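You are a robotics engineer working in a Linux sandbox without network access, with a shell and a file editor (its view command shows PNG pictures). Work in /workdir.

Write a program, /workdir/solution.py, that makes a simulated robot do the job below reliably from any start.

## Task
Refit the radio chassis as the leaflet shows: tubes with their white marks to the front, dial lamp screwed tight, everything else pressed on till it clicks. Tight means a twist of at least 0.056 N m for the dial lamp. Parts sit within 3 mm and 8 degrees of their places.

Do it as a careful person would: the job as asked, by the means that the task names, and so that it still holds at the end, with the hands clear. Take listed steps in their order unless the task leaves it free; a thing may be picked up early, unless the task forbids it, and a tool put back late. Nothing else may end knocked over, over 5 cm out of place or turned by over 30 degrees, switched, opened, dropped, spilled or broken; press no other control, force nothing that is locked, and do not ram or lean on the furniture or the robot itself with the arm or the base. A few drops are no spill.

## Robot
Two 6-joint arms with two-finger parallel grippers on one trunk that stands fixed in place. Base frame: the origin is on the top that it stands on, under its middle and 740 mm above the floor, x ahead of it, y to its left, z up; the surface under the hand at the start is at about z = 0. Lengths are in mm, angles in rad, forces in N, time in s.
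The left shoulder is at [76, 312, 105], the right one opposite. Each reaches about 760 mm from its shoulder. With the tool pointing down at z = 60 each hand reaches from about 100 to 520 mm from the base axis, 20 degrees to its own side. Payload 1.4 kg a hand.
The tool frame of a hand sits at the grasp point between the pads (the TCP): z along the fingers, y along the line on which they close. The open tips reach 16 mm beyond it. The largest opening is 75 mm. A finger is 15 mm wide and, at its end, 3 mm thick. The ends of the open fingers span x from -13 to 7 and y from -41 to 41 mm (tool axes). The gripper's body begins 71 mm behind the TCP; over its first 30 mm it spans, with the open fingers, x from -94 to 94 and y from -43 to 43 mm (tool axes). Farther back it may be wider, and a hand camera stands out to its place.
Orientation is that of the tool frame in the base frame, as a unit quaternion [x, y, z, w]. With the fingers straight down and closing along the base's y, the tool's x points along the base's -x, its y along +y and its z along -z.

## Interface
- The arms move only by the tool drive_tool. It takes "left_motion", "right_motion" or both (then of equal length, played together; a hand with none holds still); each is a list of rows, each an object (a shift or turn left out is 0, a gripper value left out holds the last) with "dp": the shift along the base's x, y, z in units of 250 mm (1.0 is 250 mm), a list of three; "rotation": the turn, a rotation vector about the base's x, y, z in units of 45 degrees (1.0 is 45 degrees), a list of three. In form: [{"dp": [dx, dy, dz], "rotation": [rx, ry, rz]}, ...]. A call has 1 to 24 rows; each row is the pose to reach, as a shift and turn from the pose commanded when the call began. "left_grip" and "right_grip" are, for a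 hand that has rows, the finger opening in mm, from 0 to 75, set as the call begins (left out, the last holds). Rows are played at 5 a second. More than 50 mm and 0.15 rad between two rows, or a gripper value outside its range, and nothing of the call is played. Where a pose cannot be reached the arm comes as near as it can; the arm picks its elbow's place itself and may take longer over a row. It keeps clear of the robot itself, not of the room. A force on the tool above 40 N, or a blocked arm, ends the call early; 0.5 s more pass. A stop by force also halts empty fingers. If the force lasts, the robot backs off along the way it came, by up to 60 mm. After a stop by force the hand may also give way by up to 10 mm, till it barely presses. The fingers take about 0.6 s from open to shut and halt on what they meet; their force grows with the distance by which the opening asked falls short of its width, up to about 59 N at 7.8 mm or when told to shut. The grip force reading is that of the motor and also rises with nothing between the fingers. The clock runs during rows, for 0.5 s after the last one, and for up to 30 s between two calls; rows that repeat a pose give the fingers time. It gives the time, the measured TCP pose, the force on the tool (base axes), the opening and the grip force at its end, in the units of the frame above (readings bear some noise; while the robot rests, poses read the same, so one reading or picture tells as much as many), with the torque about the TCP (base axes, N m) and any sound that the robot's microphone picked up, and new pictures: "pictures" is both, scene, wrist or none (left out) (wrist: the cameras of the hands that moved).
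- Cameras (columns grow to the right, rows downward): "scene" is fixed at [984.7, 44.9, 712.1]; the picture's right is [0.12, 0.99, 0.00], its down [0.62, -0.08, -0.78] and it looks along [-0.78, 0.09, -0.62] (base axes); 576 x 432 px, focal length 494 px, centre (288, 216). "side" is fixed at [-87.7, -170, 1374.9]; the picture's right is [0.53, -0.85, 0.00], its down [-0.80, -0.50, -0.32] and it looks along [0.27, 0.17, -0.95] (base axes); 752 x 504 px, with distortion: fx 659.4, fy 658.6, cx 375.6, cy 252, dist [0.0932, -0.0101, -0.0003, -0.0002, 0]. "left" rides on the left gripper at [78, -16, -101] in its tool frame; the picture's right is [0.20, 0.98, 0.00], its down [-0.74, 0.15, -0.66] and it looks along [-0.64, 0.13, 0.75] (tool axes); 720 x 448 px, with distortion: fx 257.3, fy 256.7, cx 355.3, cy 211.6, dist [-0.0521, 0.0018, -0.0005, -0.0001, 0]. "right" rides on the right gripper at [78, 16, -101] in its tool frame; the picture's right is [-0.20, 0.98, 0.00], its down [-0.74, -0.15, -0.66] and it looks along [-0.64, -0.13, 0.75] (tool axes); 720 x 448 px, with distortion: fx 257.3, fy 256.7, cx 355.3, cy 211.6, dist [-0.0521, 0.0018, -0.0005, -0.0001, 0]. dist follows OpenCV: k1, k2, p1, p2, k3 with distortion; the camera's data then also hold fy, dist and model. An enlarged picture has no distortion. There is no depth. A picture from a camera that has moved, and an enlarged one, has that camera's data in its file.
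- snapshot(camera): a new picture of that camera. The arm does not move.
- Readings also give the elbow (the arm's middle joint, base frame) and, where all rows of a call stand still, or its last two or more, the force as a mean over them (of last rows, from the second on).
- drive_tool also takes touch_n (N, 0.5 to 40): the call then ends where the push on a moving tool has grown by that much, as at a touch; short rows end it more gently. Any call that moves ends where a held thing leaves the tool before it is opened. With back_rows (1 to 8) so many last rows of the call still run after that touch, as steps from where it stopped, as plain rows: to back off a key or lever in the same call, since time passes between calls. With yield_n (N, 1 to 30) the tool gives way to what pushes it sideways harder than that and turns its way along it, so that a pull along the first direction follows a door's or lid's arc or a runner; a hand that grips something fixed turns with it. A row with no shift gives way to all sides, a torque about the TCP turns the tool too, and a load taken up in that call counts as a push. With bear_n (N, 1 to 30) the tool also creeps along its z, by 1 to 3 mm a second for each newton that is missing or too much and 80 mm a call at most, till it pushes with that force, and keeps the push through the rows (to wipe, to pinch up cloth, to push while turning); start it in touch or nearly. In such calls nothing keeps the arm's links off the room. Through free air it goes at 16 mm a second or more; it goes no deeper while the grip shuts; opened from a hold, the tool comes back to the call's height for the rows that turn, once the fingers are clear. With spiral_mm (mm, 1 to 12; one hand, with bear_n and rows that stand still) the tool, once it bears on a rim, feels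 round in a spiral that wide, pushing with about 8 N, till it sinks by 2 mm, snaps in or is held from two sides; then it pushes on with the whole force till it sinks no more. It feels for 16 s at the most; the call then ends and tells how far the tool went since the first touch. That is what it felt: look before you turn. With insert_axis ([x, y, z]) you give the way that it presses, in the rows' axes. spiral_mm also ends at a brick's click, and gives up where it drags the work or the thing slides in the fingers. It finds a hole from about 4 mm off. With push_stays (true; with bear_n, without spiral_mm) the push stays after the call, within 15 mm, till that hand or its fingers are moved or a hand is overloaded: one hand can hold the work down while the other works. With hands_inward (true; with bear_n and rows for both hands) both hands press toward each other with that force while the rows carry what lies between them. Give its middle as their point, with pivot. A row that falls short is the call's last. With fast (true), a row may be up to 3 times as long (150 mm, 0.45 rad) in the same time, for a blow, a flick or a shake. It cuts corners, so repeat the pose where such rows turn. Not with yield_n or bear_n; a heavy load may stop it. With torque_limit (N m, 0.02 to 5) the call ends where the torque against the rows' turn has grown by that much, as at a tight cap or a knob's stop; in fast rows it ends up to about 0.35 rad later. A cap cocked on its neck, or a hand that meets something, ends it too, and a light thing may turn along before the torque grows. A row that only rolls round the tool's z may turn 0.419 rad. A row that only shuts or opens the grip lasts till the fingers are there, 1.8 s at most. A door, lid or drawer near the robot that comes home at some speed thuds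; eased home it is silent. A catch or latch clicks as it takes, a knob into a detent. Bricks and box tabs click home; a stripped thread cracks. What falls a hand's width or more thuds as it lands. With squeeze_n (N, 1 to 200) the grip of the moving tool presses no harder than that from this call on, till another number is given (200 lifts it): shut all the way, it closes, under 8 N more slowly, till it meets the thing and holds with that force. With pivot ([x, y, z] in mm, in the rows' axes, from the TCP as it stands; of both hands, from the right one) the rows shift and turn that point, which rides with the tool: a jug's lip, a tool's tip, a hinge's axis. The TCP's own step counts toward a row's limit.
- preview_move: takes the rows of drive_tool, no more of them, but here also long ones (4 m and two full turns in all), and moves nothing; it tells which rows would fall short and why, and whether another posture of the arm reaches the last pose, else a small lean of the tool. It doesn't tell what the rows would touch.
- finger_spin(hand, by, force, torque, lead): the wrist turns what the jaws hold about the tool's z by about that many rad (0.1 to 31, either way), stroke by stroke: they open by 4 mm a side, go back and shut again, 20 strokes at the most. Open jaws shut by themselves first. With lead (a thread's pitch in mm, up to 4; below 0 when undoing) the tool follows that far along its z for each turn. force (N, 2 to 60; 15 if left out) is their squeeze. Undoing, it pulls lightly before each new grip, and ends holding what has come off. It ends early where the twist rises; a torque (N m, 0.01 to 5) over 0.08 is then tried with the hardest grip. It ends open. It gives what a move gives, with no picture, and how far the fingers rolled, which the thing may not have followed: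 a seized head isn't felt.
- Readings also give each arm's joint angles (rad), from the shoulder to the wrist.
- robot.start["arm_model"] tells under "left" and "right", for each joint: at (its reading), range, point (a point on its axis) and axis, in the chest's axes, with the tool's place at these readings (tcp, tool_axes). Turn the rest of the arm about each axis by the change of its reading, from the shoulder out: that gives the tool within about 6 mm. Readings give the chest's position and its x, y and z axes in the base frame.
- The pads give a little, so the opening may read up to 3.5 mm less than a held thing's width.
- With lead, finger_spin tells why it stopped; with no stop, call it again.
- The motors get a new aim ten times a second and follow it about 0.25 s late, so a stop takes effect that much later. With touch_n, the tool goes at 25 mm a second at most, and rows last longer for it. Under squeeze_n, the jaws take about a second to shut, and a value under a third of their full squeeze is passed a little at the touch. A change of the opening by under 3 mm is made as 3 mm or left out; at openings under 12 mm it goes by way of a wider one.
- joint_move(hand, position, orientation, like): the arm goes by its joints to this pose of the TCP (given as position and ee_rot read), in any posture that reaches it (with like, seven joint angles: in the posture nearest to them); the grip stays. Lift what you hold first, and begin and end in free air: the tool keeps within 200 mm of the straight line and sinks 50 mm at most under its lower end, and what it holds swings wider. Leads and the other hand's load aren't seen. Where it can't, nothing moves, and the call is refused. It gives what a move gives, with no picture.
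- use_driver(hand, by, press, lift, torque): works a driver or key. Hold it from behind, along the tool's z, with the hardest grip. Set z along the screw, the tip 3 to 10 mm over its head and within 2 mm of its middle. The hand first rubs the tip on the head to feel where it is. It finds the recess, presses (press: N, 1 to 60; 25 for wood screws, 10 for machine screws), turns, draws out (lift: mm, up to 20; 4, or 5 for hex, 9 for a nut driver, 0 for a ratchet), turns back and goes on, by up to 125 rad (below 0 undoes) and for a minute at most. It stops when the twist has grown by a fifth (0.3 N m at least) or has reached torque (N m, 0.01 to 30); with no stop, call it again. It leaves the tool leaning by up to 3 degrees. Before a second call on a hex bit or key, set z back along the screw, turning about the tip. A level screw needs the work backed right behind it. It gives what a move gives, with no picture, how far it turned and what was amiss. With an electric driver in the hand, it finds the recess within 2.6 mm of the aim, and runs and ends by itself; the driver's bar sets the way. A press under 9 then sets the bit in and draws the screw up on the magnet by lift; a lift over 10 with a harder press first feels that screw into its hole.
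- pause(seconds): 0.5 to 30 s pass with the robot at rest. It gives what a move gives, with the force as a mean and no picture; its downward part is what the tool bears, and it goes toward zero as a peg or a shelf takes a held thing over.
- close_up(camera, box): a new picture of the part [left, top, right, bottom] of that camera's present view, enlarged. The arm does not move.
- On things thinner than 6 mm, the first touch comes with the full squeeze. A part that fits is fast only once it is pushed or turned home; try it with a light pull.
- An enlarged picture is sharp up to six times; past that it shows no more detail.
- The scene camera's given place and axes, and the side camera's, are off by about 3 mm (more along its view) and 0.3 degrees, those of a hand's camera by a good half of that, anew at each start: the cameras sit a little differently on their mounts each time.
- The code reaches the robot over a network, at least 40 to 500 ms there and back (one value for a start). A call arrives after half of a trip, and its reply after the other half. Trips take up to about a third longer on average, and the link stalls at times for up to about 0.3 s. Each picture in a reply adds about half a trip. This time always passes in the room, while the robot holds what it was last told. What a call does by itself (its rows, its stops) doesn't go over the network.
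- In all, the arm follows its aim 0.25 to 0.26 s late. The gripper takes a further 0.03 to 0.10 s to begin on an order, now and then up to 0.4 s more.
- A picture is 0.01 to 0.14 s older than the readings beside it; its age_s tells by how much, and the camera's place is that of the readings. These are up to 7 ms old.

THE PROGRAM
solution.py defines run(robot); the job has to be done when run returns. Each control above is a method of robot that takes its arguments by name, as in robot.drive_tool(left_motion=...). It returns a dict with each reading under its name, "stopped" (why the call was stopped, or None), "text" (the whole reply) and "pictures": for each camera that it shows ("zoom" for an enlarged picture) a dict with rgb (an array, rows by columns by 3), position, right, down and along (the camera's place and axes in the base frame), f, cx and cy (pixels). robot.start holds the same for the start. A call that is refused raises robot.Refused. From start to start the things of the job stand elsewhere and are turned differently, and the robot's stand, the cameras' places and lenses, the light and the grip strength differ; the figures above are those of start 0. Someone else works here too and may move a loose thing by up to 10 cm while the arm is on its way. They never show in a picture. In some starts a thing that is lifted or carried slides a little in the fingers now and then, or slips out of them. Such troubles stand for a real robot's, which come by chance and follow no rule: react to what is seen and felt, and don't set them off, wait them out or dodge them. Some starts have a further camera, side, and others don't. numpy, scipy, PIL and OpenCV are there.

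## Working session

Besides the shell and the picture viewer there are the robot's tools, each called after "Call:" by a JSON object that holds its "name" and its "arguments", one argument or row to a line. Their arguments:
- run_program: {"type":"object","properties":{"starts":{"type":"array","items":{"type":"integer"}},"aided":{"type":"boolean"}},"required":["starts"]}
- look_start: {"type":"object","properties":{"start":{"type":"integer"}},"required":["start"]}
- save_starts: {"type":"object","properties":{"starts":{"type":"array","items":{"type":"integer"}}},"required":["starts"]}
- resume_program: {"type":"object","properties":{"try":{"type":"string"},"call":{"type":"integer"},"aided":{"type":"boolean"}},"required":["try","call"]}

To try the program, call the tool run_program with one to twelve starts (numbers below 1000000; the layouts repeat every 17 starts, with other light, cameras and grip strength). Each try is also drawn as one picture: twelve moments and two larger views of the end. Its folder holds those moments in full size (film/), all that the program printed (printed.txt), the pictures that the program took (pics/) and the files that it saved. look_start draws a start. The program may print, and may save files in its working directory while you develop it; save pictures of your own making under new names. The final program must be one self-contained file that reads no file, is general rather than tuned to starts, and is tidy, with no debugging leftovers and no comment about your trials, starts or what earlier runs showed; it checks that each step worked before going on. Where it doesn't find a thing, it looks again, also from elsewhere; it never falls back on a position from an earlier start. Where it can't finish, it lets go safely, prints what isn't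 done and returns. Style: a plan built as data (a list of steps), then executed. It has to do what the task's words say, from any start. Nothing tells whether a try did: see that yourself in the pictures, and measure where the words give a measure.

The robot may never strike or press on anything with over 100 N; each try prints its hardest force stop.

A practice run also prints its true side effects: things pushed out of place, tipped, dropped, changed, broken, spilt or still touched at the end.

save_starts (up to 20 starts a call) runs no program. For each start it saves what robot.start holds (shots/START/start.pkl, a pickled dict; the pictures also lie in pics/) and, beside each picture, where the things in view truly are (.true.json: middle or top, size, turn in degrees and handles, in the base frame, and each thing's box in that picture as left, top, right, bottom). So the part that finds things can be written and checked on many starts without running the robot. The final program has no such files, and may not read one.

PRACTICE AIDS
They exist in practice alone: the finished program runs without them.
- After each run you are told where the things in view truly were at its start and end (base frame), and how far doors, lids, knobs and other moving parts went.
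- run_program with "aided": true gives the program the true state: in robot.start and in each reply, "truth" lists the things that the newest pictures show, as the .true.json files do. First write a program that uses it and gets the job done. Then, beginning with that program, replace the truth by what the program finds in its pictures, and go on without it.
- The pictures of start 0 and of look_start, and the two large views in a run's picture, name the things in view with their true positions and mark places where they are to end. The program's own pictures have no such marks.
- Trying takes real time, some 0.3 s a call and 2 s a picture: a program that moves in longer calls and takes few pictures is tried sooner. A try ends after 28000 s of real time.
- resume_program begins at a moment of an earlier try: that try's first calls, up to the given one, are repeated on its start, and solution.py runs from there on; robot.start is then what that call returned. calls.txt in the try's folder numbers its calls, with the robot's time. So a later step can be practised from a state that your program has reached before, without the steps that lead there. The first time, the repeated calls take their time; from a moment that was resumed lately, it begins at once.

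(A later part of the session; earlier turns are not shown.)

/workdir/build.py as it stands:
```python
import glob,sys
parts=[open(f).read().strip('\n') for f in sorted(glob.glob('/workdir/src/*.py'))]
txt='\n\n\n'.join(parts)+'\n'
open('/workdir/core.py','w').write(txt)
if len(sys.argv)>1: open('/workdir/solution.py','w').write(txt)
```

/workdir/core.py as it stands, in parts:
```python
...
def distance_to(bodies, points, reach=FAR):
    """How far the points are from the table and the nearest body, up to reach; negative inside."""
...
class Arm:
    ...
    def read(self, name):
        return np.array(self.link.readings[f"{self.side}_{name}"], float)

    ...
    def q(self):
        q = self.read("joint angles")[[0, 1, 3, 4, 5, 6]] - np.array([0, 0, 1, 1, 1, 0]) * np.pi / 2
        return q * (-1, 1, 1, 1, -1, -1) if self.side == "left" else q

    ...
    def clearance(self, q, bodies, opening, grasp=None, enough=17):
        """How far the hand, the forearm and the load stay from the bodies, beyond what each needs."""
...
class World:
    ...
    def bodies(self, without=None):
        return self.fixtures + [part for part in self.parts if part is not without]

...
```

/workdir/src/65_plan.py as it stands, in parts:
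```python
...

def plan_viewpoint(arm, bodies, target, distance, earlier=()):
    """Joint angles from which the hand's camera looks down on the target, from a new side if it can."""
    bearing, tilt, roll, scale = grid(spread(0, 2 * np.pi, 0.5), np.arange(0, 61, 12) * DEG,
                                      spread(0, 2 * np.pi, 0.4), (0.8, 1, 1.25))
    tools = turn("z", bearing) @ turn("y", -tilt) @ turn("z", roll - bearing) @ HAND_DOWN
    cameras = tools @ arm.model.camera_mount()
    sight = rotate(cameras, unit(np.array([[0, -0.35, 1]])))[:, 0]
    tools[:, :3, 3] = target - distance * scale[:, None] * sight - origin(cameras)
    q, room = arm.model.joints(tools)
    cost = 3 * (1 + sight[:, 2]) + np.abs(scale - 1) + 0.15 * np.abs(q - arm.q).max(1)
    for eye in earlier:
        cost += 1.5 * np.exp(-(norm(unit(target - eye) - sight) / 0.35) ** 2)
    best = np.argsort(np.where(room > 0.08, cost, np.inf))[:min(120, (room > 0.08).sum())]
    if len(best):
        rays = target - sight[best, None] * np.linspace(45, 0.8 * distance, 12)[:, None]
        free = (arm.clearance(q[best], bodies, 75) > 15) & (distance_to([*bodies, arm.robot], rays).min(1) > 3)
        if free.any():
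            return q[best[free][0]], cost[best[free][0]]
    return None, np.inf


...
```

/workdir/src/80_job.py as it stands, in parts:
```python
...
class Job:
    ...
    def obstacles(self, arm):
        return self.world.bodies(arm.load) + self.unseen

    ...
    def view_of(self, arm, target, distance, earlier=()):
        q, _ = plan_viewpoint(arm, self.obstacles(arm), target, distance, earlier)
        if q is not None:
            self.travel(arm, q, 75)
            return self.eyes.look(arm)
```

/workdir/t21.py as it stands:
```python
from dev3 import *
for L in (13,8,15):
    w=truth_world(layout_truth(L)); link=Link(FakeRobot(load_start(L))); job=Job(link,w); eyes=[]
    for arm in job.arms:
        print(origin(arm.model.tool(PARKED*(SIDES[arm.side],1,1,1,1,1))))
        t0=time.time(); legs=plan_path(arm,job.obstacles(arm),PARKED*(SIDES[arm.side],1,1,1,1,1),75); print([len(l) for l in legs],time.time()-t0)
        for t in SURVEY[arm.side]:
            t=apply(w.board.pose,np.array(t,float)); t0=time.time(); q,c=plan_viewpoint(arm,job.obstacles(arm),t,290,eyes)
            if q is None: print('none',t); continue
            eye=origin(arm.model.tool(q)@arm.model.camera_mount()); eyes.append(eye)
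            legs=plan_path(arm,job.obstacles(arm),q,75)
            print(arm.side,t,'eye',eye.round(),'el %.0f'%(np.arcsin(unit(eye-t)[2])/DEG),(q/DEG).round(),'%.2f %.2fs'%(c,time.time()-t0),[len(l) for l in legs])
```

```bash
cd /workdir && python3 - <<'EOF'
p='/workdir/src/65_plan.py'; s=open(p).read()
s=s.replace("def plan_viewpoint(arm, bodies, target, distance, earlier=()):","def plan_viewpoint(arm, bodies, unseen, target, distance, earlier=()):")
s=s.replace("""        free = (arm.clearance(q[best], bodies, 75) > 15) & (distance_to([*bodies, arm.robot], rays).min(1) > 3)
""","""        free = arm.clearance(q[best], bodies + unseen, 75) > 15
        free &= distance_to([*bodies, arm.robot], rays, 4).min(1) > 3
""")
s=s.replace("[:min(120, (room > 0.08).sum())]","[:min(250, (room > 0.08).sum())]")
open(p,'w').write(s)
p='/workdir/src/80_job.py'; s=open(p).read()
s=s.replace("plan_viewpoint(arm, self.obstacles(arm), target","plan_viewpoint(arm, self.world.bodies(), self.unseen, target")
open(p,'w').write(s)
EOF
sed -i 's/plan_viewpoint(arm,job.obstacles(arm),t/plan_viewpoint(arm,w.bodies(),job.unseen,t/; s/(13,8,15)/(13,8)/' t21.py; python3 build.py && python3 t21.py
```

```text
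[183.9  473.27 257.57]
[75] 0.013149023056030273
left [340. 130.  49.] eye [299. 133. 336.] el 82 [ -7.  -9.   9. -13.  21. -88.] 0.26 0.04s [54]
left [340.  10.  49.] eye [313. -23. 277.] el 79 [-33.  20. -16. -11.  11. -90.] 0.62 0.06s [50, 11]
left [360. 360.  30.] eye [347. 363. 320.] el 87 [ 41.  -4.  10.  -9.  24. -84.] 0.27 0.04s [74]
left [320. 330.  30.] eye [195. 305. 291.] el 64 [ 38. -13.  15.  -8.  24. -20.] 0.60 0.03s [71]
none [150. 180.   0.]
left [510. 230.   0.] eye [509. 242. 290.] el 88 [ 10.  30. -27.  -9.  24. -92.] 0.45 0.05s [9, 35]
[ 183.9  -473.27  257.57]
[78] 0.010314702987670898
right [340. -70.  49.] eye [ 285. -166.  317.] el 68 [  6.  11.  -4.  -7. -36.  39.] 0.47 0.03s [31, 7]
right [ 340. -120.   30.] eye [ 361. -271.  277.] el 58 [ 27.  -1.  -0.  -8.  -8. -96.] 0.97 0.03s [56]
right [ 340. -290.    9.] eye [ 210. -352.  261.] el 60 [ 11. -14.  16. -14.   5. -46.] 0.64 0.03s [56]
none [ 170. -270.    0.]
right [ 510. -300.    0.] eye [ 498. -303.  290.] el 88 [-17.  15.  -6. -24. -20. 109.] 0.62 0.04s [43, 9]
right [150. -50.   0.] eye [ 84. -56. 282.] el 77 [ 53.  -7.  13. -10. -11.  65.] 0.31 0.05s [68, 16]
right [510. -30.   0.] eye [472. -79. 283.] el 78 [  45.   33.  -31.  -16.   21. -103.] 0.98 0.06s [59, 15]
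[183.9  473.27 257.57]
[76] 0.012002944946289062
left [340.  30.  49.] eye [355.  41. 338.] el 86 [ -22.   12.  -12.   -7.   23. -102.] 0.27 0.03s [45]
left [340. -90.  49.] eye [258. -80. 327.] el 74 [ -46.   13.  -13.  -23.    9. -104.] 0.58 0.04s [14, 56]
left [360. 260.  30.] eye [312. 281. 315.] el 80 [-37. -10.  15. -10. -24.  88.] 0.31 0.03s [77]
left [320. 230.  30.] eye [180. 225. 284.] el 61 [ -7. -11.   8.  -8.   7. -18.] 0.67 0.03s [42]
left [150.  80.   0.] eye [ 84.  86. 282.] el 77 [-48. -12.  17.  -9.  12. -60.] 0.42 0.05s [76, 8]
left [510. 130.   0.] eye [509. 142. 290.] el 88 [  -4.   27.  -21.  -17.   22. -107.] 0.55 0.05s [8, 30]
[ 183.9  -473.27  257.57]
[78] 0.010668754577636719
right [ 340. -170.   49.] eye [ 319. -239.  330.] el 76 [-18. -11.  19. -11. -36.  84.] 0.42 0.03s [74]
right [ 340. -220.   30.] eye [ 200. -295.  273.] el 57 [ 11.  -8.   5.  -9.  -6. -22.] 0.82 0.03s [42]
right [ 340. -390.    9.] eye [ 306. -468.  286.] el 73 [-62.   1.  18. -10. -35.  81.] 0.41 0.04s [85, 12]
none [ 170. -370.    0.]
right [ 510. -400.    0.] eye [ 498. -404.  290.] el 87 [-31.  27. -22. -13. -23.  94.] 0.42 0.04s [8, 46]
none [ 150. -150.    0.]
right [ 510. -130.    0.] eye [ 510. -143.  290.] el 87 [  4.  27. -22. -16. -22. 107.] 0.55 0.06s [33, 15]
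```

Call:
{"name": "run_program", "arguments": {
  "starts": [0,1,2,3,4,5,6,7,8,9,10,11],
  "aided": true
}}

```text
start 0: the program ran to its end; ended at 60 s after 29 calls; force stops 0; side effects: none; picture: runs/012_start0/film.png
truly, at the start (base frame, mm): radio chassis middle [328.0, 129.0, 57.0], turned -86.0 degrees; large glass tube middle [382.0, 497.0, 67.0], turned -88.0 degrees; small glass tube middle [385.0, 432.0, 53.0], turned -68.0 degrees; small glass tube middle [387.0, 368.0, 53.0], turned -103.0 degrees; black metal tube middle [307.0, 495.0, 44.0], turned -113.0 degrees; black metal tube middle [310.0, 430.0, 44.0], turned -78.0 degrees; silver tube shield middle [202.0, -103.0, 28.0], turned 85.0 degrees; silver tube shield middle [403.0, -254.0, 29.0], turned 79.0 degrees; copper coil cover middle [506.0, 66.0, 18.0], turned 6.0 degrees; copper coil cover middle [357.0, -179.0, 27.0], turned -25.0 degrees; cream knob middle [421.0, -144.0, 19.0], turned -178.0 degrees; cream knob middle [186.0, -289.0, 13.0], turned 97.0 degrees; cream knob middle [235.0, -230.0, 19.0], turned 77.0 degrees; dial lamp middle [266.0, 408.0, 17.0], turned 30.0 degrees; brown felt board middle [321.0, 125.0, 13.0], turned -88.0 degrees; radio leaflet middle [617.0, 8.0, 133.0], turned -93.0 degrees
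truly, at the end (base frame, mm): radio chassis middle [328.0, 129.0, 57.0], turned -86.0 degrees; large glass tube middle [382.0, 497.0, 67.0], turned -88.0 degrees; small glass tube middle [385.0, 432.0, 53.0], turned -68.0 degrees; small glass tube middle [387.0, 368.0, 53.0], turned -103.0 degrees; black metal tube middle [307.0, 495.0, 44.0], turned -113.0 degrees; black metal tube middle [310.0, 430.0, 44.0], turned -78.0 degrees; silver tube shield middle [202.0, -103.0, 28.0], turned 85.0 degrees; silver tube shield middle [403.0, -254.0, 29.0], turned 79.0 degrees; copper coil cover middle [506.0, 66.0, 18.0], turned 6.0 degrees; copper coil cover middle [357.0, -179.0, 27.0], turned -25.0 degrees; cream knob middle [421.0, -144.0, 19.0], turned -178.0 degrees; cream knob middle [186.0, -289.0, 13.0], turned 97.0 degrees; cream knob middle [235.0, -230.0, 19.0], turned 77.0 degrees; dial lamp middle [266.0, 408.0, 17.0], turned 30.0 degrees; brown felt board middle [321.0, 125.0, 13.0], turned -88.0 degrees
4 t10 look left q0.74 n903 [7.9 4.6 0.5] [ 2.5  1.8 -1.1]
6 t14 look left q0.75 n1161 [2.3 1.8 2.6] [ 0.1 -0.4 -0. ]
8 t19 look left q0.74 n420 [-0.4 -4.3  1.2] [-0.8 -0.8  0.4]
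10 t21 look left q0.78 n453 [-1.6  0.5  0.1] [ 0.1 -0.3  0.1]
no viewpoint left [125.88 268.28   0.  ]
12 t25 look left q0.73 n423 [-0.5 -1.6 -0.4] [ 0.5  0.1 -0.2]
16 t37 look right q0.77 n483 [ 3.7 -0.8  1.4] [ 0.1  1.5 -0.1]
18 t40 look right q0.77 n411 [ 0.2 -0.1  0.8] [-0.3 -0.5  0.4]
20 t43 look right q0.84 n85 [ 0.3  2.8 -2.6] [0.7 1.3 0. ]
no viewpoint right [ 161.57 -180.75    0.  ]
22 t47 look right q0.83 n141 [-4.1 -0.3  0.8] [-0.4 -0.8 -0.2]
24 t51 look right q0.75 n533 [-2.3 -5.6  1.1] [-0.1 -0.   0.4]
26 t55 look right q0.76 n536 [ 1.1  1.8 -1.6] [0.3 0.3 0.2]
cpu 3.165246735 1

start 1: the program ran to its end; ended at 70 s after 29 calls; force stops 0; side effects: none; picture: runs/012_start1/film.png
truly, at the start (base frame, mm): radio chassis middle [359.0, 127.0, 57.0], turned -89.0 degrees; large glass tube middle [418.0, 498.0, 67.0], turned -89.0 degrees; small glass tube middle [419.0, 433.0, 53.0], turned -69.0 degrees; small glass tube middle [420.0, 368.0, 53.0], turned -104.0 degrees; black metal tube middle [343.0, 497.0, 44.0], turned -114.0 degrees; black metal tube middle [344.0, 432.0, 44.0], turned -79.0 degrees; silver tube shield middle [474.0, -249.0, 28.0], turned 48.0 degrees; silver tube shield middle [349.0, -280.0, 29.0], turned 52.0 degrees; copper coil cover middle [229.0, 16.0, 27.0], turned -76.0 degrees; copper coil cover middle [339.0, -117.0, 27.0], turned 103.0 degrees; cream knob middle [432.0, -181.0, 19.0], turned 109.0 degrees; cream knob middle [263.0, -214.0, 19.0], turned 42.0 degrees; cream knob middle [122.0, -188.0, 10.0], turned 159.0 degrees; dial lamp middle [269.0, 406.0, 33.0], turned -89.0 degrees; brown felt board middle [347.0, 127.0, 13.0], turned -89.0 degrees; radio leaflet middle [608.0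, 92.0, 133.0], turned -88.0 degrees
truly, at the end (base frame, mm): radio chassis middle [359.0, 127.0, 57.0], turned -89.0 degrees; large glass tube middle [418.0, 498.0, 67.0], turned -89.0 degrees; small glass tube middle [419.0, 433.0, 53.0], turned -69.0 degrees; small glass tube middle [420.0, 368.0, 53.0], turned -104.0 degrees; black metal tube middle [343.0, 497.0, 44.0], turned -114.0 degrees; black metal tube middle [344.0, 432.0, 44.0], turned -79.0 degrees; silver tube shield middle [474.0, -249.0, 28.0], turned 48.0 degrees; silver tube shield middle [351.0, -278.0, 29.0], turned 50.0 degrees; copper coil cover middle [229.0, 16.0, 27.0], turned -76.0 degrees; copper coil cover middle [339.0, -117.0, 27.0], turned 103.0 degrees; cream knob middle [432.0, -181.0, 19.0], turned 109.0 degrees; cream knob middle [263.0, -214.0, 19.0], turned 42.0 degrees; cream knob middle [122.0, -188.0, 10.0], turned 159.0 degrees; dial lamp middle [269.0, 406.0, 33.0], turned -89.0 degrees; brown felt board middle [347.0, 127.0, 13.0], turned -89.0 degrees
4 t11 look left q0.77 n896 [ 3.2 -0.8 -2.5] [ 3.6  1.1 -2.8]
6 t14 look left q0.75 n984 [3.5 2.2 2.7] [ 0.3 -0.2  0.1]
8 t20 look left q0.75 n411 [ 1.6 -1.3  0.9] [-0.1 -0.   0.2]
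10 t23 look left q0.78 n472 [-1.4  1.5  1.1] [ 0.2 -0.3  0.3]
no viewpoint left [154.41 273.66   0.  ]
12 t27 look left q0.73 n426 [ 0.7 -0.3 -1.2] [-0.   0.3 -0.6]
16 t40 look right q0.76 n550 [ 1.  -0.5 -4.3] [-2.1 -0.2  0.1]
18 t44 look right q0.77 n513 [ 1.5 -2.7 -0.1] [-0.4 -0.7  0.2]
20 t50 look right q0.84 n81 [ 1.4 -3.3  1.4] [-0.   0.1 -0. ]
no viewpoint right [ 182.26 -175.92    0.  ]
22 t53 look right q0.84 n133 [-2.4  2.8  2.8] [ 0.  -0.  -0.3]
24 t58 look right q0.73 n582 [-0.3 -0.5  0.3] [0.  0.2 0.3]
26 t62 look right q0.75 n537 [-2.4  2.6 -1. ] [0.3 0.2 0.2]
cpu 3.3252803249999996 1

start 2: the program ran to its end; ended at 52 s after 27 calls; force stops 0; side effects: none; picture: runs/012_start2/film.png
truly, at the start (base frame, mm): radio chassis middle [367.0, 138.0, 57.0], turned -91.0 degrees; large glass tube middle [439.0, 506.0, 67.0], turned -91.0 degrees; small glass tube middle [437.0, 441.0, 53.0], turned -71.0 degrees; small glass tube middle [436.0, 376.0, 53.0], turned -106.0 degrees; black metal tube middle [364.0, 508.0, 44.0], turned -116.0 degrees; black metal tube middle [362.0, 443.0, 44.0], turned -81.0 degrees; silver tube shield middle [375.0, -220.0, 29.0], turned 108.0 degrees; silver tube shield middle [450.0, -273.0, 28.0], turned 150.0 degrees; copper coil cover middle [425.0, -94.0, 27.0], turned 126.0 degrees; copper coil cover middle [225.0, -81.0, 27.0], turned 69.0 degrees; cream knob middle [273.0, -274.0, 19.0], turned 101.0 degrees; cream knob middle [170.0, -181.0, 10.0], turned 56.0 degrees; cream knob middle [237.0, -208.0, 19.0], turned 177.0 degrees; dial lamp middle [287.0, 420.0, 33.0], turned -91.0 degrees; brown felt board middle [355.0, 138.0, 13.0], turned -91.0 degrees; radio leaflet middle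 [618.0, 159.0, 133.0], turned -93.0 degrees
truly, at the end (base frame, mm): radio chassis middle [367.0, 138.0, 57.0], turned -91.0 degrees; large glass tube middle [439.0, 506.0, 67.0], turned -91.0 degrees; small glass tube middle [437.0, 441.0, 53.0], turned -71.0 degrees; small glass tube middle [436.0, 376.0, 53.0], turned -106.0 degrees; black metal tube middle [364.0, 508.0, 44.0], turned -116.0 degrees; black metal tube middle [362.0, 443.0, 44.0], turned -81.0 degrees; silver tube shield middle [375.0, -220.0, 29.0], turned 108.0 degrees; silver tube shield middle [450.0, -273.0, 28.0], turned 150.0 degrees; copper coil cover middle [425.0, -94.0, 27.0], turned 126.0 degrees; copper coil cover middle [225.0, -81.0, 27.0], turned 69.0 degrees; cream knob middle [273.0, -274.0, 19.0], turned 101.0 degrees; cream knob middle [170.0, -181.0, 10.0], turned 56.0 degrees; cream knob middle [237.0, -208.0, 19.0], turned 177.0 degrees; dial lamp middle [287.0, 420.0, 33.0], turned -91.0 degrees; brown felt board middle [355.0, 138.0, 13.0], turned -91.0 degrees
3 t8 look left q0.75 n555 [ 0.2 -4.9 -4.4] [ 0.6  1.4 -2.4]
5 t11 look left q0.73 n770 [3.3 7.4 2.8] [ 0.7  0.  -0.3]
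7 t15 look left q0.78 n535 [-0.4 -1.4  0.5] [ 0.2 -0.1 -0.3]
9 t18 look left q0.78 n333 [-0.4  0.6  0.4] [ 0.2 -0.2 -0.1]
no viewpoint left [167.65 291.29   0.  ]
11 t20 look left q0.76 n698 [-1.   5.8 -1.9] [0.  0.2 0.6]
14 t29 look right q0.78 n462 [ 9.2 -1.7 -4.4] [-3.6  4.3 -2.9]
16 t33 look right q0.77 n423 [ 0.6 -2.2 -0.6] [ 0.4 -0.5 -0.3]
18 t36 look right q0.85 n68 [ 4.1 -1.  -1.1] [-0.2 -0.1  0.1]
no viewpoint right [ 179.79 -158.99    0.  ]
20 t39 look right q0.84 n127 [-1.2  1.8  1.8] [ 0.   0.1 -0.4]
22 t43 look right q0.75 n568 [-1.6 -1.8 -1. ] [-0.3 -1.2  0.1]
24 t46 look right q0.73 n571 [-1.6  5.7 -0.1] [ 0.4 -0.1  0.4]
cpu 3.2572276780000005 1

start 3: the program ran to its end; ended at 62 s after 29 calls; force stops 0; side effects: none; picture: runs/012_start3/film.png
truly, at the start (base frame, mm): radio chassis middle [352.0, 130.0, 57.0], turned -90.0 degrees; large glass tube middle [415.0, 500.0, 67.0], turned -90.0 degrees; small glass tube middle [415.0, 435.0, 53.0], turned -70.0 degrees; small glass tube middle [415.0, 370.0, 53.0], turned -105.0 degrees; black metal tube middle [340.0, 500.0, 44.0], turned -115.0 degrees; black metal tube middle [340.0, 435.0, 44.0], turned -80.0 degrees; silver tube shield middle [346.0, -98.0, 29.0], turned -1.0 degrees; silver tube shield middle [598.0, -127.0, 20.0], turned -177.0 degrees; copper coil cover middle [398.0, -268.0, 27.0], turned -45.0 degrees; copper coil cover middle [296.0, -213.0, 27.0], turned -39.0 degrees; cream knob middle [200.0, -98.0, 16.0], turned -153.0 degrees; cream knob middle [259.0, -278.0, 19.0], turned 46.0 degrees; cream knob middle [215.0, -200.0, 19.0], turned -133.0 degrees; dial lamp middle [265.0, 410.0, 33.0], turned -90.0 degrees; brown felt board middle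 [340.0, 130.0, 13.0], turned -90.0 degrees
truly, at the end (base frame, mm): radio chassis middle [352.0, 130.0, 57.0], turned -90.0 degrees; large glass tube middle [415.0, 500.0, 67.0], turned -90.0 degrees; small glass tube middle [415.0, 435.0, 53.0], turned -70.0 degrees; small glass tube middle [415.0, 370.0, 53.0], turned -105.0 degrees; black metal tube middle [340.0, 500.0, 44.0], turned -115.0 degrees; black metal tube middle [340.0, 435.0, 44.0], turned -80.0 degrees; silver tube shield middle [346.0, -98.0, 29.0], turned -1.0 degrees; silver tube shield middle [598.0, -127.0, 20.0], turned -177.0 degrees; copper coil cover middle [398.0, -268.0, 27.0], turned -45.0 degrees; copper coil cover middle [296.0, -213.0, 27.0], turned -39.0 degrees; cream knob middle [200.0, -98.0, 16.0], turned -153.0 degrees; cream knob middle [259.0, -278.0, 19.0], turned 46.0 degrees; cream knob middle [215.0, -200.0, 19.0], turned -133.0 degrees; dial lamp middle [265.0, 410.0, 33.0], turned -90.0 degrees; brown felt board middle [340.0, 130.0, 13.0], turned -90.0 degrees
4 t10 look left q0.75 n840 [ -5.  -11.5   6.8] [-1.7 -2.6 -2.4]
6 t13 look left q0.72 n980 [ 0.7 -1.3 -5. ] [0.3 0.4 0.1]
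8 t17 look left q0.77 n332 [-4.7  4.7 -2.8] [-0.2  0.5  0. ]
10 t20 look left q0.75 n602 [0.  0.3 0.1] [ 0.2 -0.6 -0.1]
no viewpoint left [150. 280.   0.]
13 t29 look left q0.73 n718 [ 0.2 -0.5 -0.5] [0.1 0.4 0.2]
16 t37 look right q0.77 n659 [-2.7  2.6  7.3] [ 1.9 -2.9  0.8]
18 t41 look right q0.77 n550 [-1.2 -0.6 -1. ] [-0.9  0.3  0.6]
20 t46 look right q0.85 n85 [ 0.7 -3.1  1.1] [-0.2 -0.  -0. ]
no viewpoint right [ 170. -170.    0.]
22 t49 look right q0.83 n144 [-1.4 -1.4 -0.8] [ 0.1  0.1 -0.2]
24 t53 look right q0.72 n597 [ 1.3 -0.1  1. ] [ 0.1 -0.   0.1]
26 t56 look right q0.75 n573 [-0.6  1.9  1. ] [ 0.2 -0.5  0.2]
cpu 3.1635821570000004 1

start 4: the program ran to its end; ended at 55 s after 29 calls; force stops 0; side effects: none; picture: runs/012_start4/film.png
truly, at the start (base frame, mm): radio chassis middle [301.0, 131.0, 57.0], turned -90.0 degrees; large glass tube middle [365.0, 500.0, 67.0], turned -90.0 degrees; small glass tube middle [365.0, 435.0, 53.0], turned -70.0 degrees; small glass tube middle [365.0, 370.0, 53.0], turned -105.0 degrees; black metal tube middle [290.0, 500.0, 44.0], turned -115.0 degrees; black metal tube middle [290.0, 435.0, 44.0], turned -80.0 degrees; silver tube shield middle [428.0, -83.0, 27.0], turned 50.0 degrees; silver tube shield middle [346.0, -270.0, 29.0], turned -16.0 degrees; copper coil cover middle [421.0, -224.0, 27.0], turned 135.0 degrees; copper coil cover middle [358.0, -95.0, 27.0], turned 39.0 degrees; cream knob middle [190.0, -120.0, 19.0], turned 160.0 degrees; cream knob middle [186.0, -253.0, 19.0], turned 86.0 degrees; cream knob middle [78.0, -150.0, 10.0], turned 4.0 degrees; dial lamp middle [215.0, 410.0, 33.0], turned -90.0 degrees; brown felt board middle [290.0, 130.0, 13.0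], turned -90.0 degrees
truly, at the end (base frame, mm): radio chassis middle [301.0, 131.0, 57.0], turned -90.0 degrees; large glass tube middle [365.0, 500.0, 67.0], turned -90.0 degrees; small glass tube middle [365.0, 435.0, 53.0], turned -70.0 degrees; small glass tube middle [365.0, 370.0, 53.0], turned -105.0 degrees; black metal tube middle [290.0, 500.0, 44.0], turned -115.0 degrees; black metal tube middle [290.0, 435.0, 44.0], turned -80.0 degrees; silver tube shield middle [428.0, -83.0, 27.0], turned 50.0 degrees; silver tube shield middle [346.0, -270.0, 29.0], turned -16.0 degrees; copper coil cover middle [421.0, -224.0, 27.0], turned 135.0 degrees; copper coil cover middle [358.0, -95.0, 27.0], turned 39.0 degrees; cream knob middle [190.0, -120.0, 19.0], turned 160.0 degrees; cream knob middle [186.0, -253.0, 19.0], turned 86.0 degrees; cream knob middle [78.0, -150.0, 10.0], turned 4.0 degrees; dial lamp middle [215.0, 410.0, 33.0], turned -90.0 degrees; brown felt board middle [290.0, 130.0, 13.0], turned -90.0 degrees
4 t10 look left q0.75 n810 [ 0.7 -1.2  4.8] [-0.5 -1.7 -0.1]
6 t13 look left q0.73 n816 [-0.9 -0.8 -1.1] [ 0.2  0.  -0.2]
8 t16 look left q0.76 n366 [-0.6 -0.  -1.1] [-0.3  0.3  0.4]
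10 t18 look left q0.78 n495 [-0.7 -0.  -0.9] [-0.2 -0.3 -0.1]
no viewpoint left [100. 280.   0.]
12 t21 look left q0.76 n426 [-0.1 -0.9  0.1] [ 0.2  0.3 -0.2]
16 t32 look right q0.75 n541 [-0.1 -0.7 -2.5] [-2.6 -1.5  1.9]
18 t36 look right q0.75 n672 [ 1.9 -3.5  0.6] [-0.9  0.1  0.3]
20 t41 look right q0.85 n89 [ 0.5  1.4 -2.4] [0.2 0.2 0.2]
no viewpoint right [ 120. -170.    0.]
22 t43 look right q0.83 n127 [ 0.7 -1.2  0.2] [ 0.2  0.1 -0.1]
24 t47 look right q0.78 n526 [1.6 0.4 0.3] [-0.2  0.1 -0.2]
26 t50 look right q0.72 n725 [-2.1  2.2 -0.2] [ 0.3 -0.1  0.3]
cpu 3.185296893 1

start 5: the program ran to its end; ended at 61 s after 30 calls; force stops 0; side effects: none; picture: runs/012_start5/film.png
truly, at the start (base frame, mm): radio chassis middle [354.0, 40.0, 57.0], turned -93.0 degrees; large glass tube middle [436.0, 407.0, 67.0], turned -93.0 degrees; small glass tube middle [433.0, 342.0, 53.0], turned -73.0 degrees; small glass tube middle [429.0, 277.0, 53.0], turned -108.0 degrees; black metal tube middle [361.0, 410.0, 44.0], turned -118.0 degrees; black metal tube middle [358.0, 346.0, 44.0], turned -83.0 degrees; silver tube shield middle [443.0, -264.0, 29.0], turned -167.0 degrees; silver tube shield middle [438.0, -348.0, 28.0], turned -115.0 degrees; copper coil cover middle [331.0, -340.0, 27.0], turned -164.0 degrees; copper coil cover middle [336.0, -208.0, 27.0], turned 143.0 degrees; cream knob middle [231.0, -178.0, 19.0], turned -126.0 degrees; cream knob middle [217.0, -257.0, 19.0], turned -159.0 degrees; cream knob middle [205.0, -380.0, 17.0], turned 153.0 degrees; dial lamp middle [282.0, 324.0, 33.0], turned -93.0 degrees; brown felt board middle [342.0, 41.0, 13.0], turned -93.0 degrees; radio leaflet middle [621.0,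 7.0, 133.0], turned -92.0 degrees
truly, at the end (base frame, mm): radio chassis middle [354.0, 40.0, 57.0], turned -93.0 degrees; large glass tube middle [436.0, 407.0, 67.0], turned -93.0 degrees; small glass tube middle [433.0, 342.0, 53.0], turned -73.0 degrees; small glass tube middle [429.0, 277.0, 53.0], turned -108.0 degrees; black metal tube middle [361.0, 410.0, 44.0], turned -118.0 degrees; black metal tube middle [358.0, 346.0, 44.0], turned -83.0 degrees; silver tube shield middle [443.0, -264.0, 29.0], turned -167.0 degrees; silver tube shield middle [438.0, -348.0, 28.0], turned -115.0 degrees; copper coil cover middle [331.0, -340.0, 27.0], turned -164.0 degrees; copper coil cover middle [336.0, -208.0, 27.0], turned 143.0 degrees; cream knob middle [231.0, -178.0, 19.0], turned -126.0 degrees; cream knob middle [217.0, -257.0, 19.0], turned -159.0 degrees; cream knob middle [205.0, -380.0, 17.0], turned 153.0 degrees; dial lamp middle [282.0, 324.0, 33.0], turned -93.0 degrees
3 t7 look left q0.74 n590 [ 2.  -1.2  6.8] [-2.4 -1.5  0.9]
5 t10 look left q0.72 n539 [-2.   0.4 -3.7] [ 0.3 -0.  -0.1]
7 t13 look left q0.77 n692 [-2.7  0.7  2. ] [ 0.3 -0.2 -0. ]
9 t15 look left q0.75 n547 [0.5 0.6 1.5] [ 0.4 -0.3  0. ]
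no viewpoint left [160.11 200.74   0.  ]
11 t18 look left q0.74 n526 [-0.6  0.1 -0.9] [-0.1  0.4 -0.1]
14 t25 look right q0.79 n706 [-1.2  2.2  5.5] [-0.4 -1.1 -1. ]
16 t29 look right q0.78 n574 [ 0.1  1.  -2. ] [-0.1 -0.4  0.1]
18 t35 look right q0.83 n147 [ 0.3 -1.3 -0.1] [-0.1  0.5  0.3]
no viewpoint right [ 156.53 -249.69    0.  ]
20 t37 look right q0.81 n121 [-1.  -0.7  0.7] [-0.2 -0.3 -0. ]
23 t45 look right q0.75 n605 [2.  0.3 1.4] [ 0.  -0.1 -0.6]
26 t53 look right q0.77 n445 [-1.5  2.5 -1.7] [ 0.1 -0.   0.5]
cpu 3.156436374 1

start 6: the program ran to its end; ended at 55 s after 27 calls; force stops 0; side effects: none; picture: runs/012_start6/film.png
truly, at the start (base frame, mm): radio chassis middle [364.0, 84.0, 57.0], turned -89.0 degrees; large glass tube middle [421.0, 455.0, 67.0], turned -89.0 degrees; small glass tube middle [422.0, 390.0, 53.0], turned -69.0 degrees; small glass tube middle [423.0, 325.0, 53.0], turned -104.0 degrees; black metal tube middle [346.0, 453.0, 44.0], turned -114.0 degrees; black metal tube middle [347.0, 388.0, 44.0], turned -79.0 degrees; silver tube shield middle [239.0, -43.0, 28.0], turned 18.0 degrees; silver tube shield middle [354.0, -245.0, 29.0], turned -126.0 degrees; copper coil cover middle [500.0, -207.0, 24.0], turned 54.0 degrees; copper coil cover middle [285.0, -186.0, 27.0], turned -151.0 degrees; cream knob middle [403.0, -292.0, 19.0], turned 131.0 degrees; cream knob middle [234.0, -291.0, 19.0], turned -146.0 degrees; cream knob middle [239.0, -197.0, 19.0], turned 105.0 degrees; dial lamp middle [272.0, 362.0, 33.0], turned -89.0 degrees; brown felt board middle [352.0, 84.0, 13.0], turned -89.0 degrees; radio leaflet middle [615.0, 103.0, 133.0], turned -91.0 degrees
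truly, at the end (base frame, mm): radio chassis middle [364.0, 84.0, 57.0], turned -89.0 degrees; large glass tube middle [421.0, 455.0, 67.0], turned -89.0 degrees; small glass tube middle [422.0, 390.0, 53.0], turned -69.0 degrees; small glass tube middle [423.0, 325.0, 53.0], turned -104.0 degrees; black metal tube middle [346.0, 453.0, 44.0], turned -114.0 degrees; black metal tube middle [347.0, 388.0, 44.0], turned -79.0 degrees; silver tube shield middle [239.0, -43.0, 28.0], turned 18.0 degrees; silver tube shield middle [354.0, -245.0, 29.0], turned -126.0 degrees; copper coil cover middle [500.0, -207.0, 24.0], turned 54.0 degrees; copper coil cover middle [285.0, -186.0, 27.0], turned -151.0 degrees; cream knob middle [403.0, -292.0, 19.0], turned 131.0 degrees; cream knob middle [234.0, -291.0, 19.0], turned -146.0 degrees; cream knob middle [239.0, -197.0, 19.0], turned 105.0 degrees; dial lamp middle [272.0, 362.0, 33.0], turned -89.0 degrees
3 t7 look left q0.77 n568 [-1.  -1.1 -0.1] [ 2.2  1.1 -1.1]
5 t10 look left q0.78 n731 [1.6 1.4 0.9] [ 1.2 -0.9 -0.1]
7 t15 look left q0.80 n628 [ 1.5  1.1 -0.4] [ 0.2  0.2 -0.2]
9 t17 look left q0.77 n513 [-0.4 -0.7 -1.3] [ 0.2 -0.1  0.1]
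no viewpoint left [159.41 230.66   0.  ]
11 t20 look left q0.77 n713 [0.7 1.2 0. ] [ 0. -0.  0.]
14 t28 look right q0.76 n502 [ 0.2 -0.8  7.8] [3.1 0.2 1.5]
16 t33 look right q0.77 n932 [ 1.1 -0.9  0.1] [-0.5  0.2  0.5]
18 t38 look right q0.83 n84 [2.  3.2 4.5] [ 0.8 -1.5 -0.3]
no viewpoint right [ 187.26 -218.92    0.  ]
20 t42 look right q0.84 n101 [-1.3 -1.9 -0.5] [-0.2  0.6 -0. ]
22 t46 look right q0.78 n705 [-0.5  0.2 -0.7] [-0.1 -0.   0.2]
24 t50 look right q0.77 n542 [-0.5  0.3  0.8] [ 0.1 -0.  -0.1]
cpu 3.736885073 1

start 7: the program ran to its end; ended at 54 s after 27 calls; force stops 0; side effects: none; picture: runs/012_start7/film.png
truly, at the start (base frame, mm): radio chassis middle [355.0, 34.0, 57.0], turned -91.0 degrees; large glass tube middle [424.0, 402.0, 67.0], turned -91.0 degrees; small glass tube middle [423.0, 337.0, 53.0], turned -71.0 degrees; small glass tube middle [422.0, 272.0, 53.0], turned -106.0 degrees; black metal tube middle [349.0, 404.0, 44.0], turned -116.0 degrees; black metal tube middle [348.0, 339.0, 44.0], turned -81.0 degrees; silver tube shield middle [386.0, -379.0, 28.0], turned 2.0 degrees; silver tube shield middle [453.0, -299.0, 29.0], turned 50.0 degrees; copper coil cover middle [345.0, -209.0, 27.0], turned 113.0 degrees; copper coil cover middle [203.0, -396.0, 24.0], turned -138.0 degrees; cream knob middle [349.0, -307.0, 19.0], turned 101.0 degrees; cream knob middle [199.0, -263.0, 16.0], turned -11.0 degrees; cream knob middle [261.0, -330.0, 19.0], turned -91.0 degrees; dial lamp middle [273.0, 315.0, 33.0], turned -91.0 degrees; brown felt board middle [343.0, 34.0, 13.0], turned -91.0 degrees; radio leaflet middle [620.0, -21.0, 133.0], turned -91.0 degrees
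truly, at the end (base frame, mm): radio chassis middle [355.0, 34.0, 57.0], turned -91.0 degrees; large glass tube middle [424.0, 402.0, 67.0], turned -91.0 degrees; small glass tube middle [423.0, 337.0, 53.0], turned -71.0 degrees; small glass tube middle [422.0, 272.0, 53.0], turned -106.0 degrees; black metal tube middle [349.0, 404.0, 44.0], turned -116.0 degrees; black metal tube middle [348.0, 339.0, 44.0], turned -81.0 degrees; silver tube shield middle [386.0, -379.0, 28.0], turned 2.0 degrees; silver tube shield middle [453.0, -299.0, 29.0], turned 50.0 degrees; copper coil cover middle [345.0, -209.0, 27.0], turned 113.0 degrees; copper coil cover middle [203.0, -396.0, 24.0], turned -138.0 degrees; cream knob middle [349.0, -307.0, 19.0], turned 101.0 degrees; cream knob middle [199.0, -263.0, 16.0], turned -11.0 degrees; cream knob middle [261.0, -330.0, 19.0], turned -91.0 degrees; dial lamp middle [273.0, 315.0, 33.0], turned -91.0 degrees
3 t8 look left q0.76 n564 [0.1 0.2 2.7] [ 1.7 -2.8  0.1]
5 t10 look left q0.73 n553 [-2.7 -2.3  0.3] [ 0.1 -0.7 -0.3]
7 t14 look left q0.78 n663 [-2.3 -1.3  0.6] [ 0.2  0.3 -0.4]
9 t16 look left q0.76 n529 [ 0.2 -0.4 -0. ] [ 0.3 -0.2 -0. ]
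no viewpoint left [155.65 187.29   0.  ]
11 t20 look left q0.76 n511 [ 0.7  1.  -1. ] [-0.1  0.2 -0. ]
14 t28 look right q0.80 n704 [-0.3  0.6  3.5] [ 1.1 -1.2 -0.1]
16 t31 look right q0.78 n547 [ 0.4 -1.4 -0.8] [-0.6 -0.4 -0.3]
18 t37 look right q0.77 n363 [ 0.8 -4.4  5.7] [-0.8 -0.8  0.1]
no viewpoint right [ 167.79 -262.99    0.  ]
20 t40 look right q0.81 n300 [ 0.1  0.3 -0.4] [-0.1  0.  -0.1]
22 t45 look right q0.76 n586 [-0.  -0.2  1.9] [0.1 0.3 0.1]
24 t49 look right q0.77 n538 [1.5 0.1 1.5] [ 0.2 -0.6  0. ]
cpu 3.732219422 1

start 8: the program ran to its end; ended at 52 s after 27 calls; force stops 0; side effects: none; picture: runs/012_start8/film.png
truly, at the start (base frame, mm): radio chassis middle [352.0, -70.0, 57.0], turned -90.0 degrees; large glass tube middle [415.0, 300.0, 67.0], turned -90.0 degrees; small glass tube middle [415.0, 235.0, 53.0], turned -70.0 degrees; small glass tube middle [415.0, 170.0, 53.0], turned -105.0 degrees; black metal tube middle [340.0, 300.0, 44.0], turned -115.0 degrees; black metal tube middle [340.0, 235.0, 44.0], turned -80.0 degrees; silver tube shield middle [605.0, -403.0, 20.0], turned 24.0 degrees; silver tube shield middle [219.0, -241.0, 29.0], turned 27.0 degrees; copper coil cover middle [308.0, -511.0, 18.0], turned -81.0 degrees; copper coil cover middle [461.0, -322.0, 27.0], turned 23.0 degrees; cream knob middle [281.0, -290.0, 19.0], turned 38.0 degrees; cream knob middle [202.0, -389.0, 16.0], turned 110.0 degrees; cream knob middle [130.0, -437.0, 10.0], turned 0.0 degrees; dial lamp middle [265.0, 210.0, 33.0], turned -90.0 degrees; brown felt board middle [340.0, -70.0, 13.0], turned -90.0 degrees; radio leaflet middle [608.0, -23.0, 133.0], turned -88.0 degrees
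truly, at the end (base frame, mm): radio chassis middle [352.0, -70.0, 57.0], turned -90.0 degrees; large glass tube middle [415.0, 300.0, 67.0], turned -88.0 degrees; small glass tube middle [415.0, 235.0, 53.0], turned -70.0 degrees; small glass tube middle [415.0, 170.0, 53.0], turned -105.0 degrees; black metal tube middle [340.0, 300.0, 44.0], turned -115.0 degrees; black metal tube middle [340.0, 235.0, 44.0], turned -80.0 degrees; silver tube shield middle [605.0, -403.0, 20.0], turned 24.0 degrees; silver tube shield middle [218.0, -241.0, 29.0], turned 29.0 degrees; copper coil cover middle [308.0, -511.0, 18.0], turned -81.0 degrees; copper coil cover middle [461.0, -322.0, 27.0], turned 23.0 degrees; cream knob middle [281.0, -290.0, 19.0], turned 38.0 degrees; cream knob middle [202.0, -389.0, 16.0], turned 110.0 degrees; cream knob middle [130.0, -437.0, 10.0], turned 0.0 degrees; dial lamp middle [265.0, 210.0, 33.0], turned -90.0 degrees
3 t8 look left q0.78 n549 [ 0.1  1.9 -0.2] [ 0.4  1.4 -1.4]
5 t11 look left q0.79 n674 [ 4.   2.9 -3.8] [ 1.  -0.3 -0.3]
7 t15 look left q0.79 n368 [ 2.4 -1.4  0.7] [ 0.2  0.4 -0.2]
9 t18 look left q0.79 n284 [-1.8 -0.1 -1.1] [ 0.1 -0.3 -0.2]
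11 t22 look left q0.78 n734 [1.9 0.  1.8] [ 0.  -0.1  0.3]
13 t26 look left q0.74 n557 [ 0.7 -1.5  0.1] [ 0.1 -0.1 -0.3]
16 t34 look right q0.76 n507 [ 2.2 -2.  -3.7] [ 0.1  4.1 -1.2]
18 t38 look right q0.76 n767 [ 2.3  2.1 -0.5] [0.2 0.3 0.4]
20 t40 look right q0.78 n425 [2.9 1.3 2.3] [ 0.  -0.6  0.4]
no viewpoint right [ 170. -370.    0.]
22 t44 look right q0.77 n303 [-1.6  1.1  1.3] [-0.4  0.  -0.2]
no viewpoint right [ 150. -150.    0.]
24 t47 look right q0.74 n620 [ 0.2 -1.1  1.9] [ 0.2 -0.1 -0.1]
cpu 2.519044674 1

start 9: the program ran to its end; ended at 66 s after 29 calls; force stops 0; side effects: none; picture: runs/012_start9/film.png
truly, at the start (base frame, mm): radio chassis middle [350.0, 102.0, 57.0], turned -90.0 degrees; large glass tube middle [411.0, 473.0, 67.0], turned -90.0 degrees; small glass tube middle [411.0, 408.0, 53.0], turned -70.0 degrees; small glass tube middle [412.0, 343.0, 53.0], turned -105.0 degrees; black metal tube middle [336.0, 472.0, 44.0], turned -115.0 degrees; black metal tube middle [336.0, 407.0, 44.0], turned -80.0 degrees; silver tube shield middle [211.0, 64.0, 29.0], turned -97.0 degrees; silver tube shield middle [457.0, -126.0, 29.0], turned 175.0 degrees; copper coil cover middle [403.0, -150.0, 27.0], turned 3.0 degrees; copper coil cover middle [418.0, -297.0, 27.0], turned 25.0 degrees; cream knob middle [286.0, -213.0, 19.0], turned 30.0 degrees; cream knob middle [254.0, -313.0, 19.0], turned 77.0 degrees; cream knob middle [202.0, -229.0, 17.0], turned 39.0 degrees; dial lamp middle [262.0, 382.0, 33.0], turned -90.0 degrees; brown felt board middle [338.0, 102.0, 13.0], turned -90.0 degrees
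truly, at the end (base frame, mm): radio chassis middle [350.0, 102.0, 57.0], turned -90.0 degrees; large glass tube middle [411.0, 473.0, 67.0], turned -90.0 degrees; small glass tube middle [411.0, 408.0, 53.0], turned -70.0 degrees; small glass tube middle [412.0, 343.0, 53.0], turned -105.0 degrees; black metal tube middle [336.0, 472.0, 44.0], turned -115.0 degrees; black metal tube middle [336.0, 407.0, 44.0], turned -80.0 degrees; silver tube shield middle [211.0, 64.0, 29.0], turned -97.0 degrees; silver tube shield middle [457.0, -126.0, 29.0], turned 175.0 degrees; copper coil cover middle [403.0, -150.0, 27.0], turned 3.0 degrees; copper coil cover middle [418.0, -297.0, 27.0], turned 25.0 degrees; cream knob middle [286.0, -213.0, 19.0], turned 30.0 degrees; cream knob middle [254.0, -313.0, 19.0], turned 77.0 degrees; cream knob middle [202.0, -229.0, 17.0], turned 39.0 degrees; dial lamp middle [262.0, 382.0, 33.0], turned -90.0 degrees; brown felt board middle [338.0, 102.0, 13.0], turned -90.0 degrees
4 t10 look left q0.78 n847 [ 3.8  2.2 -0.1] [ 2.6  0.4 -1.8]
6 t14 look left q0.77 n961 [1.1 1.5 1.8] [ 0.5 -0.2 -0.1]
8 t18 look left q0.75 n438 [ 0.4 -3.2 -0.3] [-0.6 -0.1  0.2]
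10 t22 look left q0.79 n497 [-0.2  1.2  0.9] [ 0.1 -0.4  0.3]
no viewpoint left [148. 252.   0.]
12 t25 look left q0.77 n388 [ 1.3 -0.7  0.8] [-0.1  0.1 -0.4]
16 t38 look right q0.73 n604 [ 2.  -0.3  6.8] [ 1.7 -1.4 -2. ]
18 t42 look right q0.75 n528 [-0.4  0.6  1.3] [-0.7 -0.2  0.4]
20 t47 look right q0.82 n121 [-0.2 -4.3  1.5] [ 0.2  0.3 -0.2]
no viewpoint right [ 168. -198.    0.]
22 t50 look right q0.82 n103 [-1.3 -1.6  1.9] [-0.2 -0.4  0.1]
24 t55 look right q0.74 n567 [-0.8  0.3  0.6] [ 0.1  0.6 -0.1]
26 t59 look right q0.73 n505 [-1.6  3.8  0.9] [ 0.2 -0.2  0.2]
cpu 3.613014896 1

start 10: the program ran to its end; ended at 56 s after 29 calls; force stops 0; side effects: none; picture: runs/012_start10/film.png
truly, at the start (base frame, mm): radio chassis middle [357.0, 150.0, 57.0], turned -90.0 degrees; large glass tube middle [421.0, 519.0, 67.0], turned -90.0 degrees; small glass tube middle [421.0, 454.0, 53.0], turned -70.0 degrees; small glass tube middle [421.0, 389.0, 53.0], turned -105.0 degrees; black metal tube middle [346.0, 519.0, 44.0], turned -115.0 degrees; black metal tube middle [346.0, 454.0, 44.0], turned -80.0 degrees; silver tube shield middle [473.0, -249.0, 28.0], turned -108.0 degrees; silver tube shield middle [278.0, -96.0, 29.0], turned -56.0 degrees; copper coil cover middle [214.0, -66.0, 27.0], turned -107.0 degrees; copper coil cover middle [368.0, -220.0, 27.0], turned 119.0 degrees; cream knob middle [203.0, 209.0, 15.0], turned 124.0 degrees; cream knob middle [135.0, -209.0, 10.0], turned 26.0 degrees; cream knob middle [243.0, -215.0, 19.0], turned -19.0 degrees; dial lamp middle [302.0, 436.0, 17.0], turned -158.0 degrees; brown felt board middle [345.0, 149.0, 13.0], turned -90.0 degrees; radio leaflet middle [611.0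, 93.0, 133.0], turned -89.0 degrees
truly, at the end (base frame, mm): radio chassis middle [357.0, 150.0, 57.0], turned -90.0 degrees; large glass tube middle [421.0, 519.0, 67.0], turned -90.0 degrees; small glass tube middle [421.0, 454.0, 53.0], turned -70.0 degrees; small glass tube middle [421.0, 389.0, 53.0], turned -105.0 degrees; black metal tube middle [346.0, 519.0, 44.0], turned -115.0 degrees; black metal tube middle [346.0, 454.0, 44.0], turned -80.0 degrees; silver tube shield middle [473.0, -249.0, 28.0], turned -108.0 degrees; silver tube shield middle [278.0, -96.0, 29.0], turned -56.0 degrees; copper coil cover middle [214.0, -66.0, 27.0], turned -107.0 degrees; copper coil cover middle [368.0, -220.0, 27.0], turned 119.0 degrees; cream knob middle [203.0, 209.0, 15.0], turned 124.0 degrees; cream knob middle [135.0, -209.0, 10.0], turned 26.0 degrees; cream knob middle [243.0, -215.0, 19.0], turned -19.0 degrees; dial lamp middle [302.0, 436.0, 17.0], turned -158.0 degrees; brown felt board middle [345.0, 149.0, 13.0], turned -90.0 degrees
3 t8 look left q0.72 n618 [-0.6  0.5 11.3] [-1.6 -2.6  1.8]
5 t11 look left q0.71 n548 [-2.5 -0.6 -3.6] [ 0.  -0.   0.2]
7 t14 look left q0.77 n548 [ 0.3  0.  -0. ] [ 0.   0.3 -0.3]
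9 t16 look left q0.76 n329 [-1.7  1.5 -1. ] [ 0.1 -0.1  0.1]
no viewpoint left [155. 299.   0.]
11 t19 look left q0.71 n671 [ 1.8 -1.7  0.4] [-0.1 -0.4  0. ]
14 t27 look right q0.79 n687 [ 2.7 -1.9  5.2] [-0.3  2.4 -1.9]
16 t30 look right q0.77 n663 [-0.2 -1.4 -3.2] [-0.1 -0.2 -0. ]
18 t36 look right q0.84 n78 [ 3.  -2.5  2.4] [ 0.2 -0.2 -0. ]
20 t40 look right q0.74 n743 [-0.8  0.9 -0.2] [-0.1  0.2 -0.2]
22 t44 look right q0.85 n120 [ 0.3 -0.4  0.5] [ 0.3 -0.1  0.1]
24 t48 look right q0.77 n588 [1.5 0.8 1.2] [-0.1  0.1 -0.1]
26 t51 look right q0.77 n563 [-1.4  0.9  0. ] [ 0.2 -0.2  0.2]
cpu 3.1759181080000003 1

start 11: the program ran to its end; ended at 55 s after 28 calls; force stops 0; side effects: none; picture: runs/012_start11/film.png
truly, at the start (base frame, mm): radio chassis middle [361.0, 100.0, 57.0], turned -90.0 degrees; large glass tube middle [421.0, 471.0, 67.0], turned -90.0 degrees; small glass tube middle [421.0, 406.0, 53.0], turned -70.0 degrees; small glass tube middle [422.0, 341.0, 53.0], turned -105.0 degrees; black metal tube middle [346.0, 470.0, 44.0], turned -115.0 degrees; black metal tube middle [346.0, 405.0, 44.0], turned -80.0 degrees; silver tube shield middle [475.0, -137.0, 28.0], turned 77.0 degrees; silver tube shield middle [265.0, -126.0, 29.0], turned 145.0 degrees; copper coil cover middle [428.0, -263.0, 27.0], turned 102.0 degrees; copper coil cover middle [221.0, 37.0, 27.0], turned 64.0 degrees; cream knob middle [351.0, -133.0, 19.0], turned -139.0 degrees; cream knob middle [149.0, -241.0, 10.0], turned -8.0 degrees; cream knob middle [118.0, -180.0, 10.0], turned 61.0 degrees; dial lamp middle [302.0, 360.0, 17.0], turned -142.0 degrees; brown felt board middle [349.0, 100.0, 13.0], turned -90.0 degrees; radio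 leaflet middle [613.0, 152.0, 133.0], turned -87.0 degrees
truly, at the end (base frame, mm): radio chassis middle [361.0, 100.0, 57.0], turned -90.0 degrees; large glass tube middle [421.0, 471.0, 67.0], turned -90.0 degrees; small glass tube middle [421.0, 406.0, 53.0], turned -70.0 degrees; small glass tube middle [422.0, 341.0, 53.0], turned -105.0 degrees; black metal tube middle [346.0, 470.0, 44.0], turned -115.0 degrees; black metal tube middle [346.0, 405.0, 44.0], turned -80.0 degrees; silver tube shield middle [475.0, -137.0, 28.0], turned 77.0 degrees; silver tube shield middle [265.0, -126.0, 29.0], turned 145.0 degrees; copper coil cover middle [428.0, -263.0, 27.0], turned 102.0 degrees; copper coil cover middle [221.0, 37.0, 27.0], turned 64.0 degrees; cream knob middle [351.0, -133.0, 19.0], turned -139.0 degrees; cream knob middle [149.0, -241.0, 10.0], turned -8.0 degrees; cream knob middle [118.0, -180.0, 10.0], turned 61.0 degrees; dial lamp middle [302.0, 360.0, 17.0], turned -142.0 degrees
3 t7 look left q0.74 n538 [1.6 0.3 4.3] [ 0.3 -2.7 -1.2]
5 t10 look left q0.70 n665 [ 0.5 -1.1 -3.1] [ 0.7 -0.2  0.3]
7 t14 look left q0.76 n528 [-0.3  1.2  1. ] [-0.1 -0.1 -0.2]
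9 t16 look left q0.74 n1061 [-0.3 -0.4 -0.9] [ 0.  -0.1  0. ]
no viewpoint left [159. 250.   0.]
11 t18 look left q0.75 n687 [-0.7  2.4 -0.4] [ 0.  -0.   0.1]
14 t26 look right q0.75 n565 [-1.   1.3 -0.2] [-0.3 -2.4 -1.4]
16 t29 look right q0.73 n349 [-2.9 -0.1  0.6] [0.1 0.5 0.2]
18 t31 look right q0.81 n90 [ 1.1 -1.6  1.5] [-0.2 -0.3  0.1]
no viewpoint right [ 179. -200.    0.]
21 t41 look right q0.81 n197 [0.4 1.5 1.6] [-0.2 -0.3 -0.1]
23 t46 look right q0.77 n479 [ 2.7 -0.7  2.6] [ 0.4  0.3 -0.2]
25 t50 look right q0.72 n545 [-1.3  0.2  1.8] [ 0.1 -0.5  0.1]
cpu 3.2633106860000005 1
```

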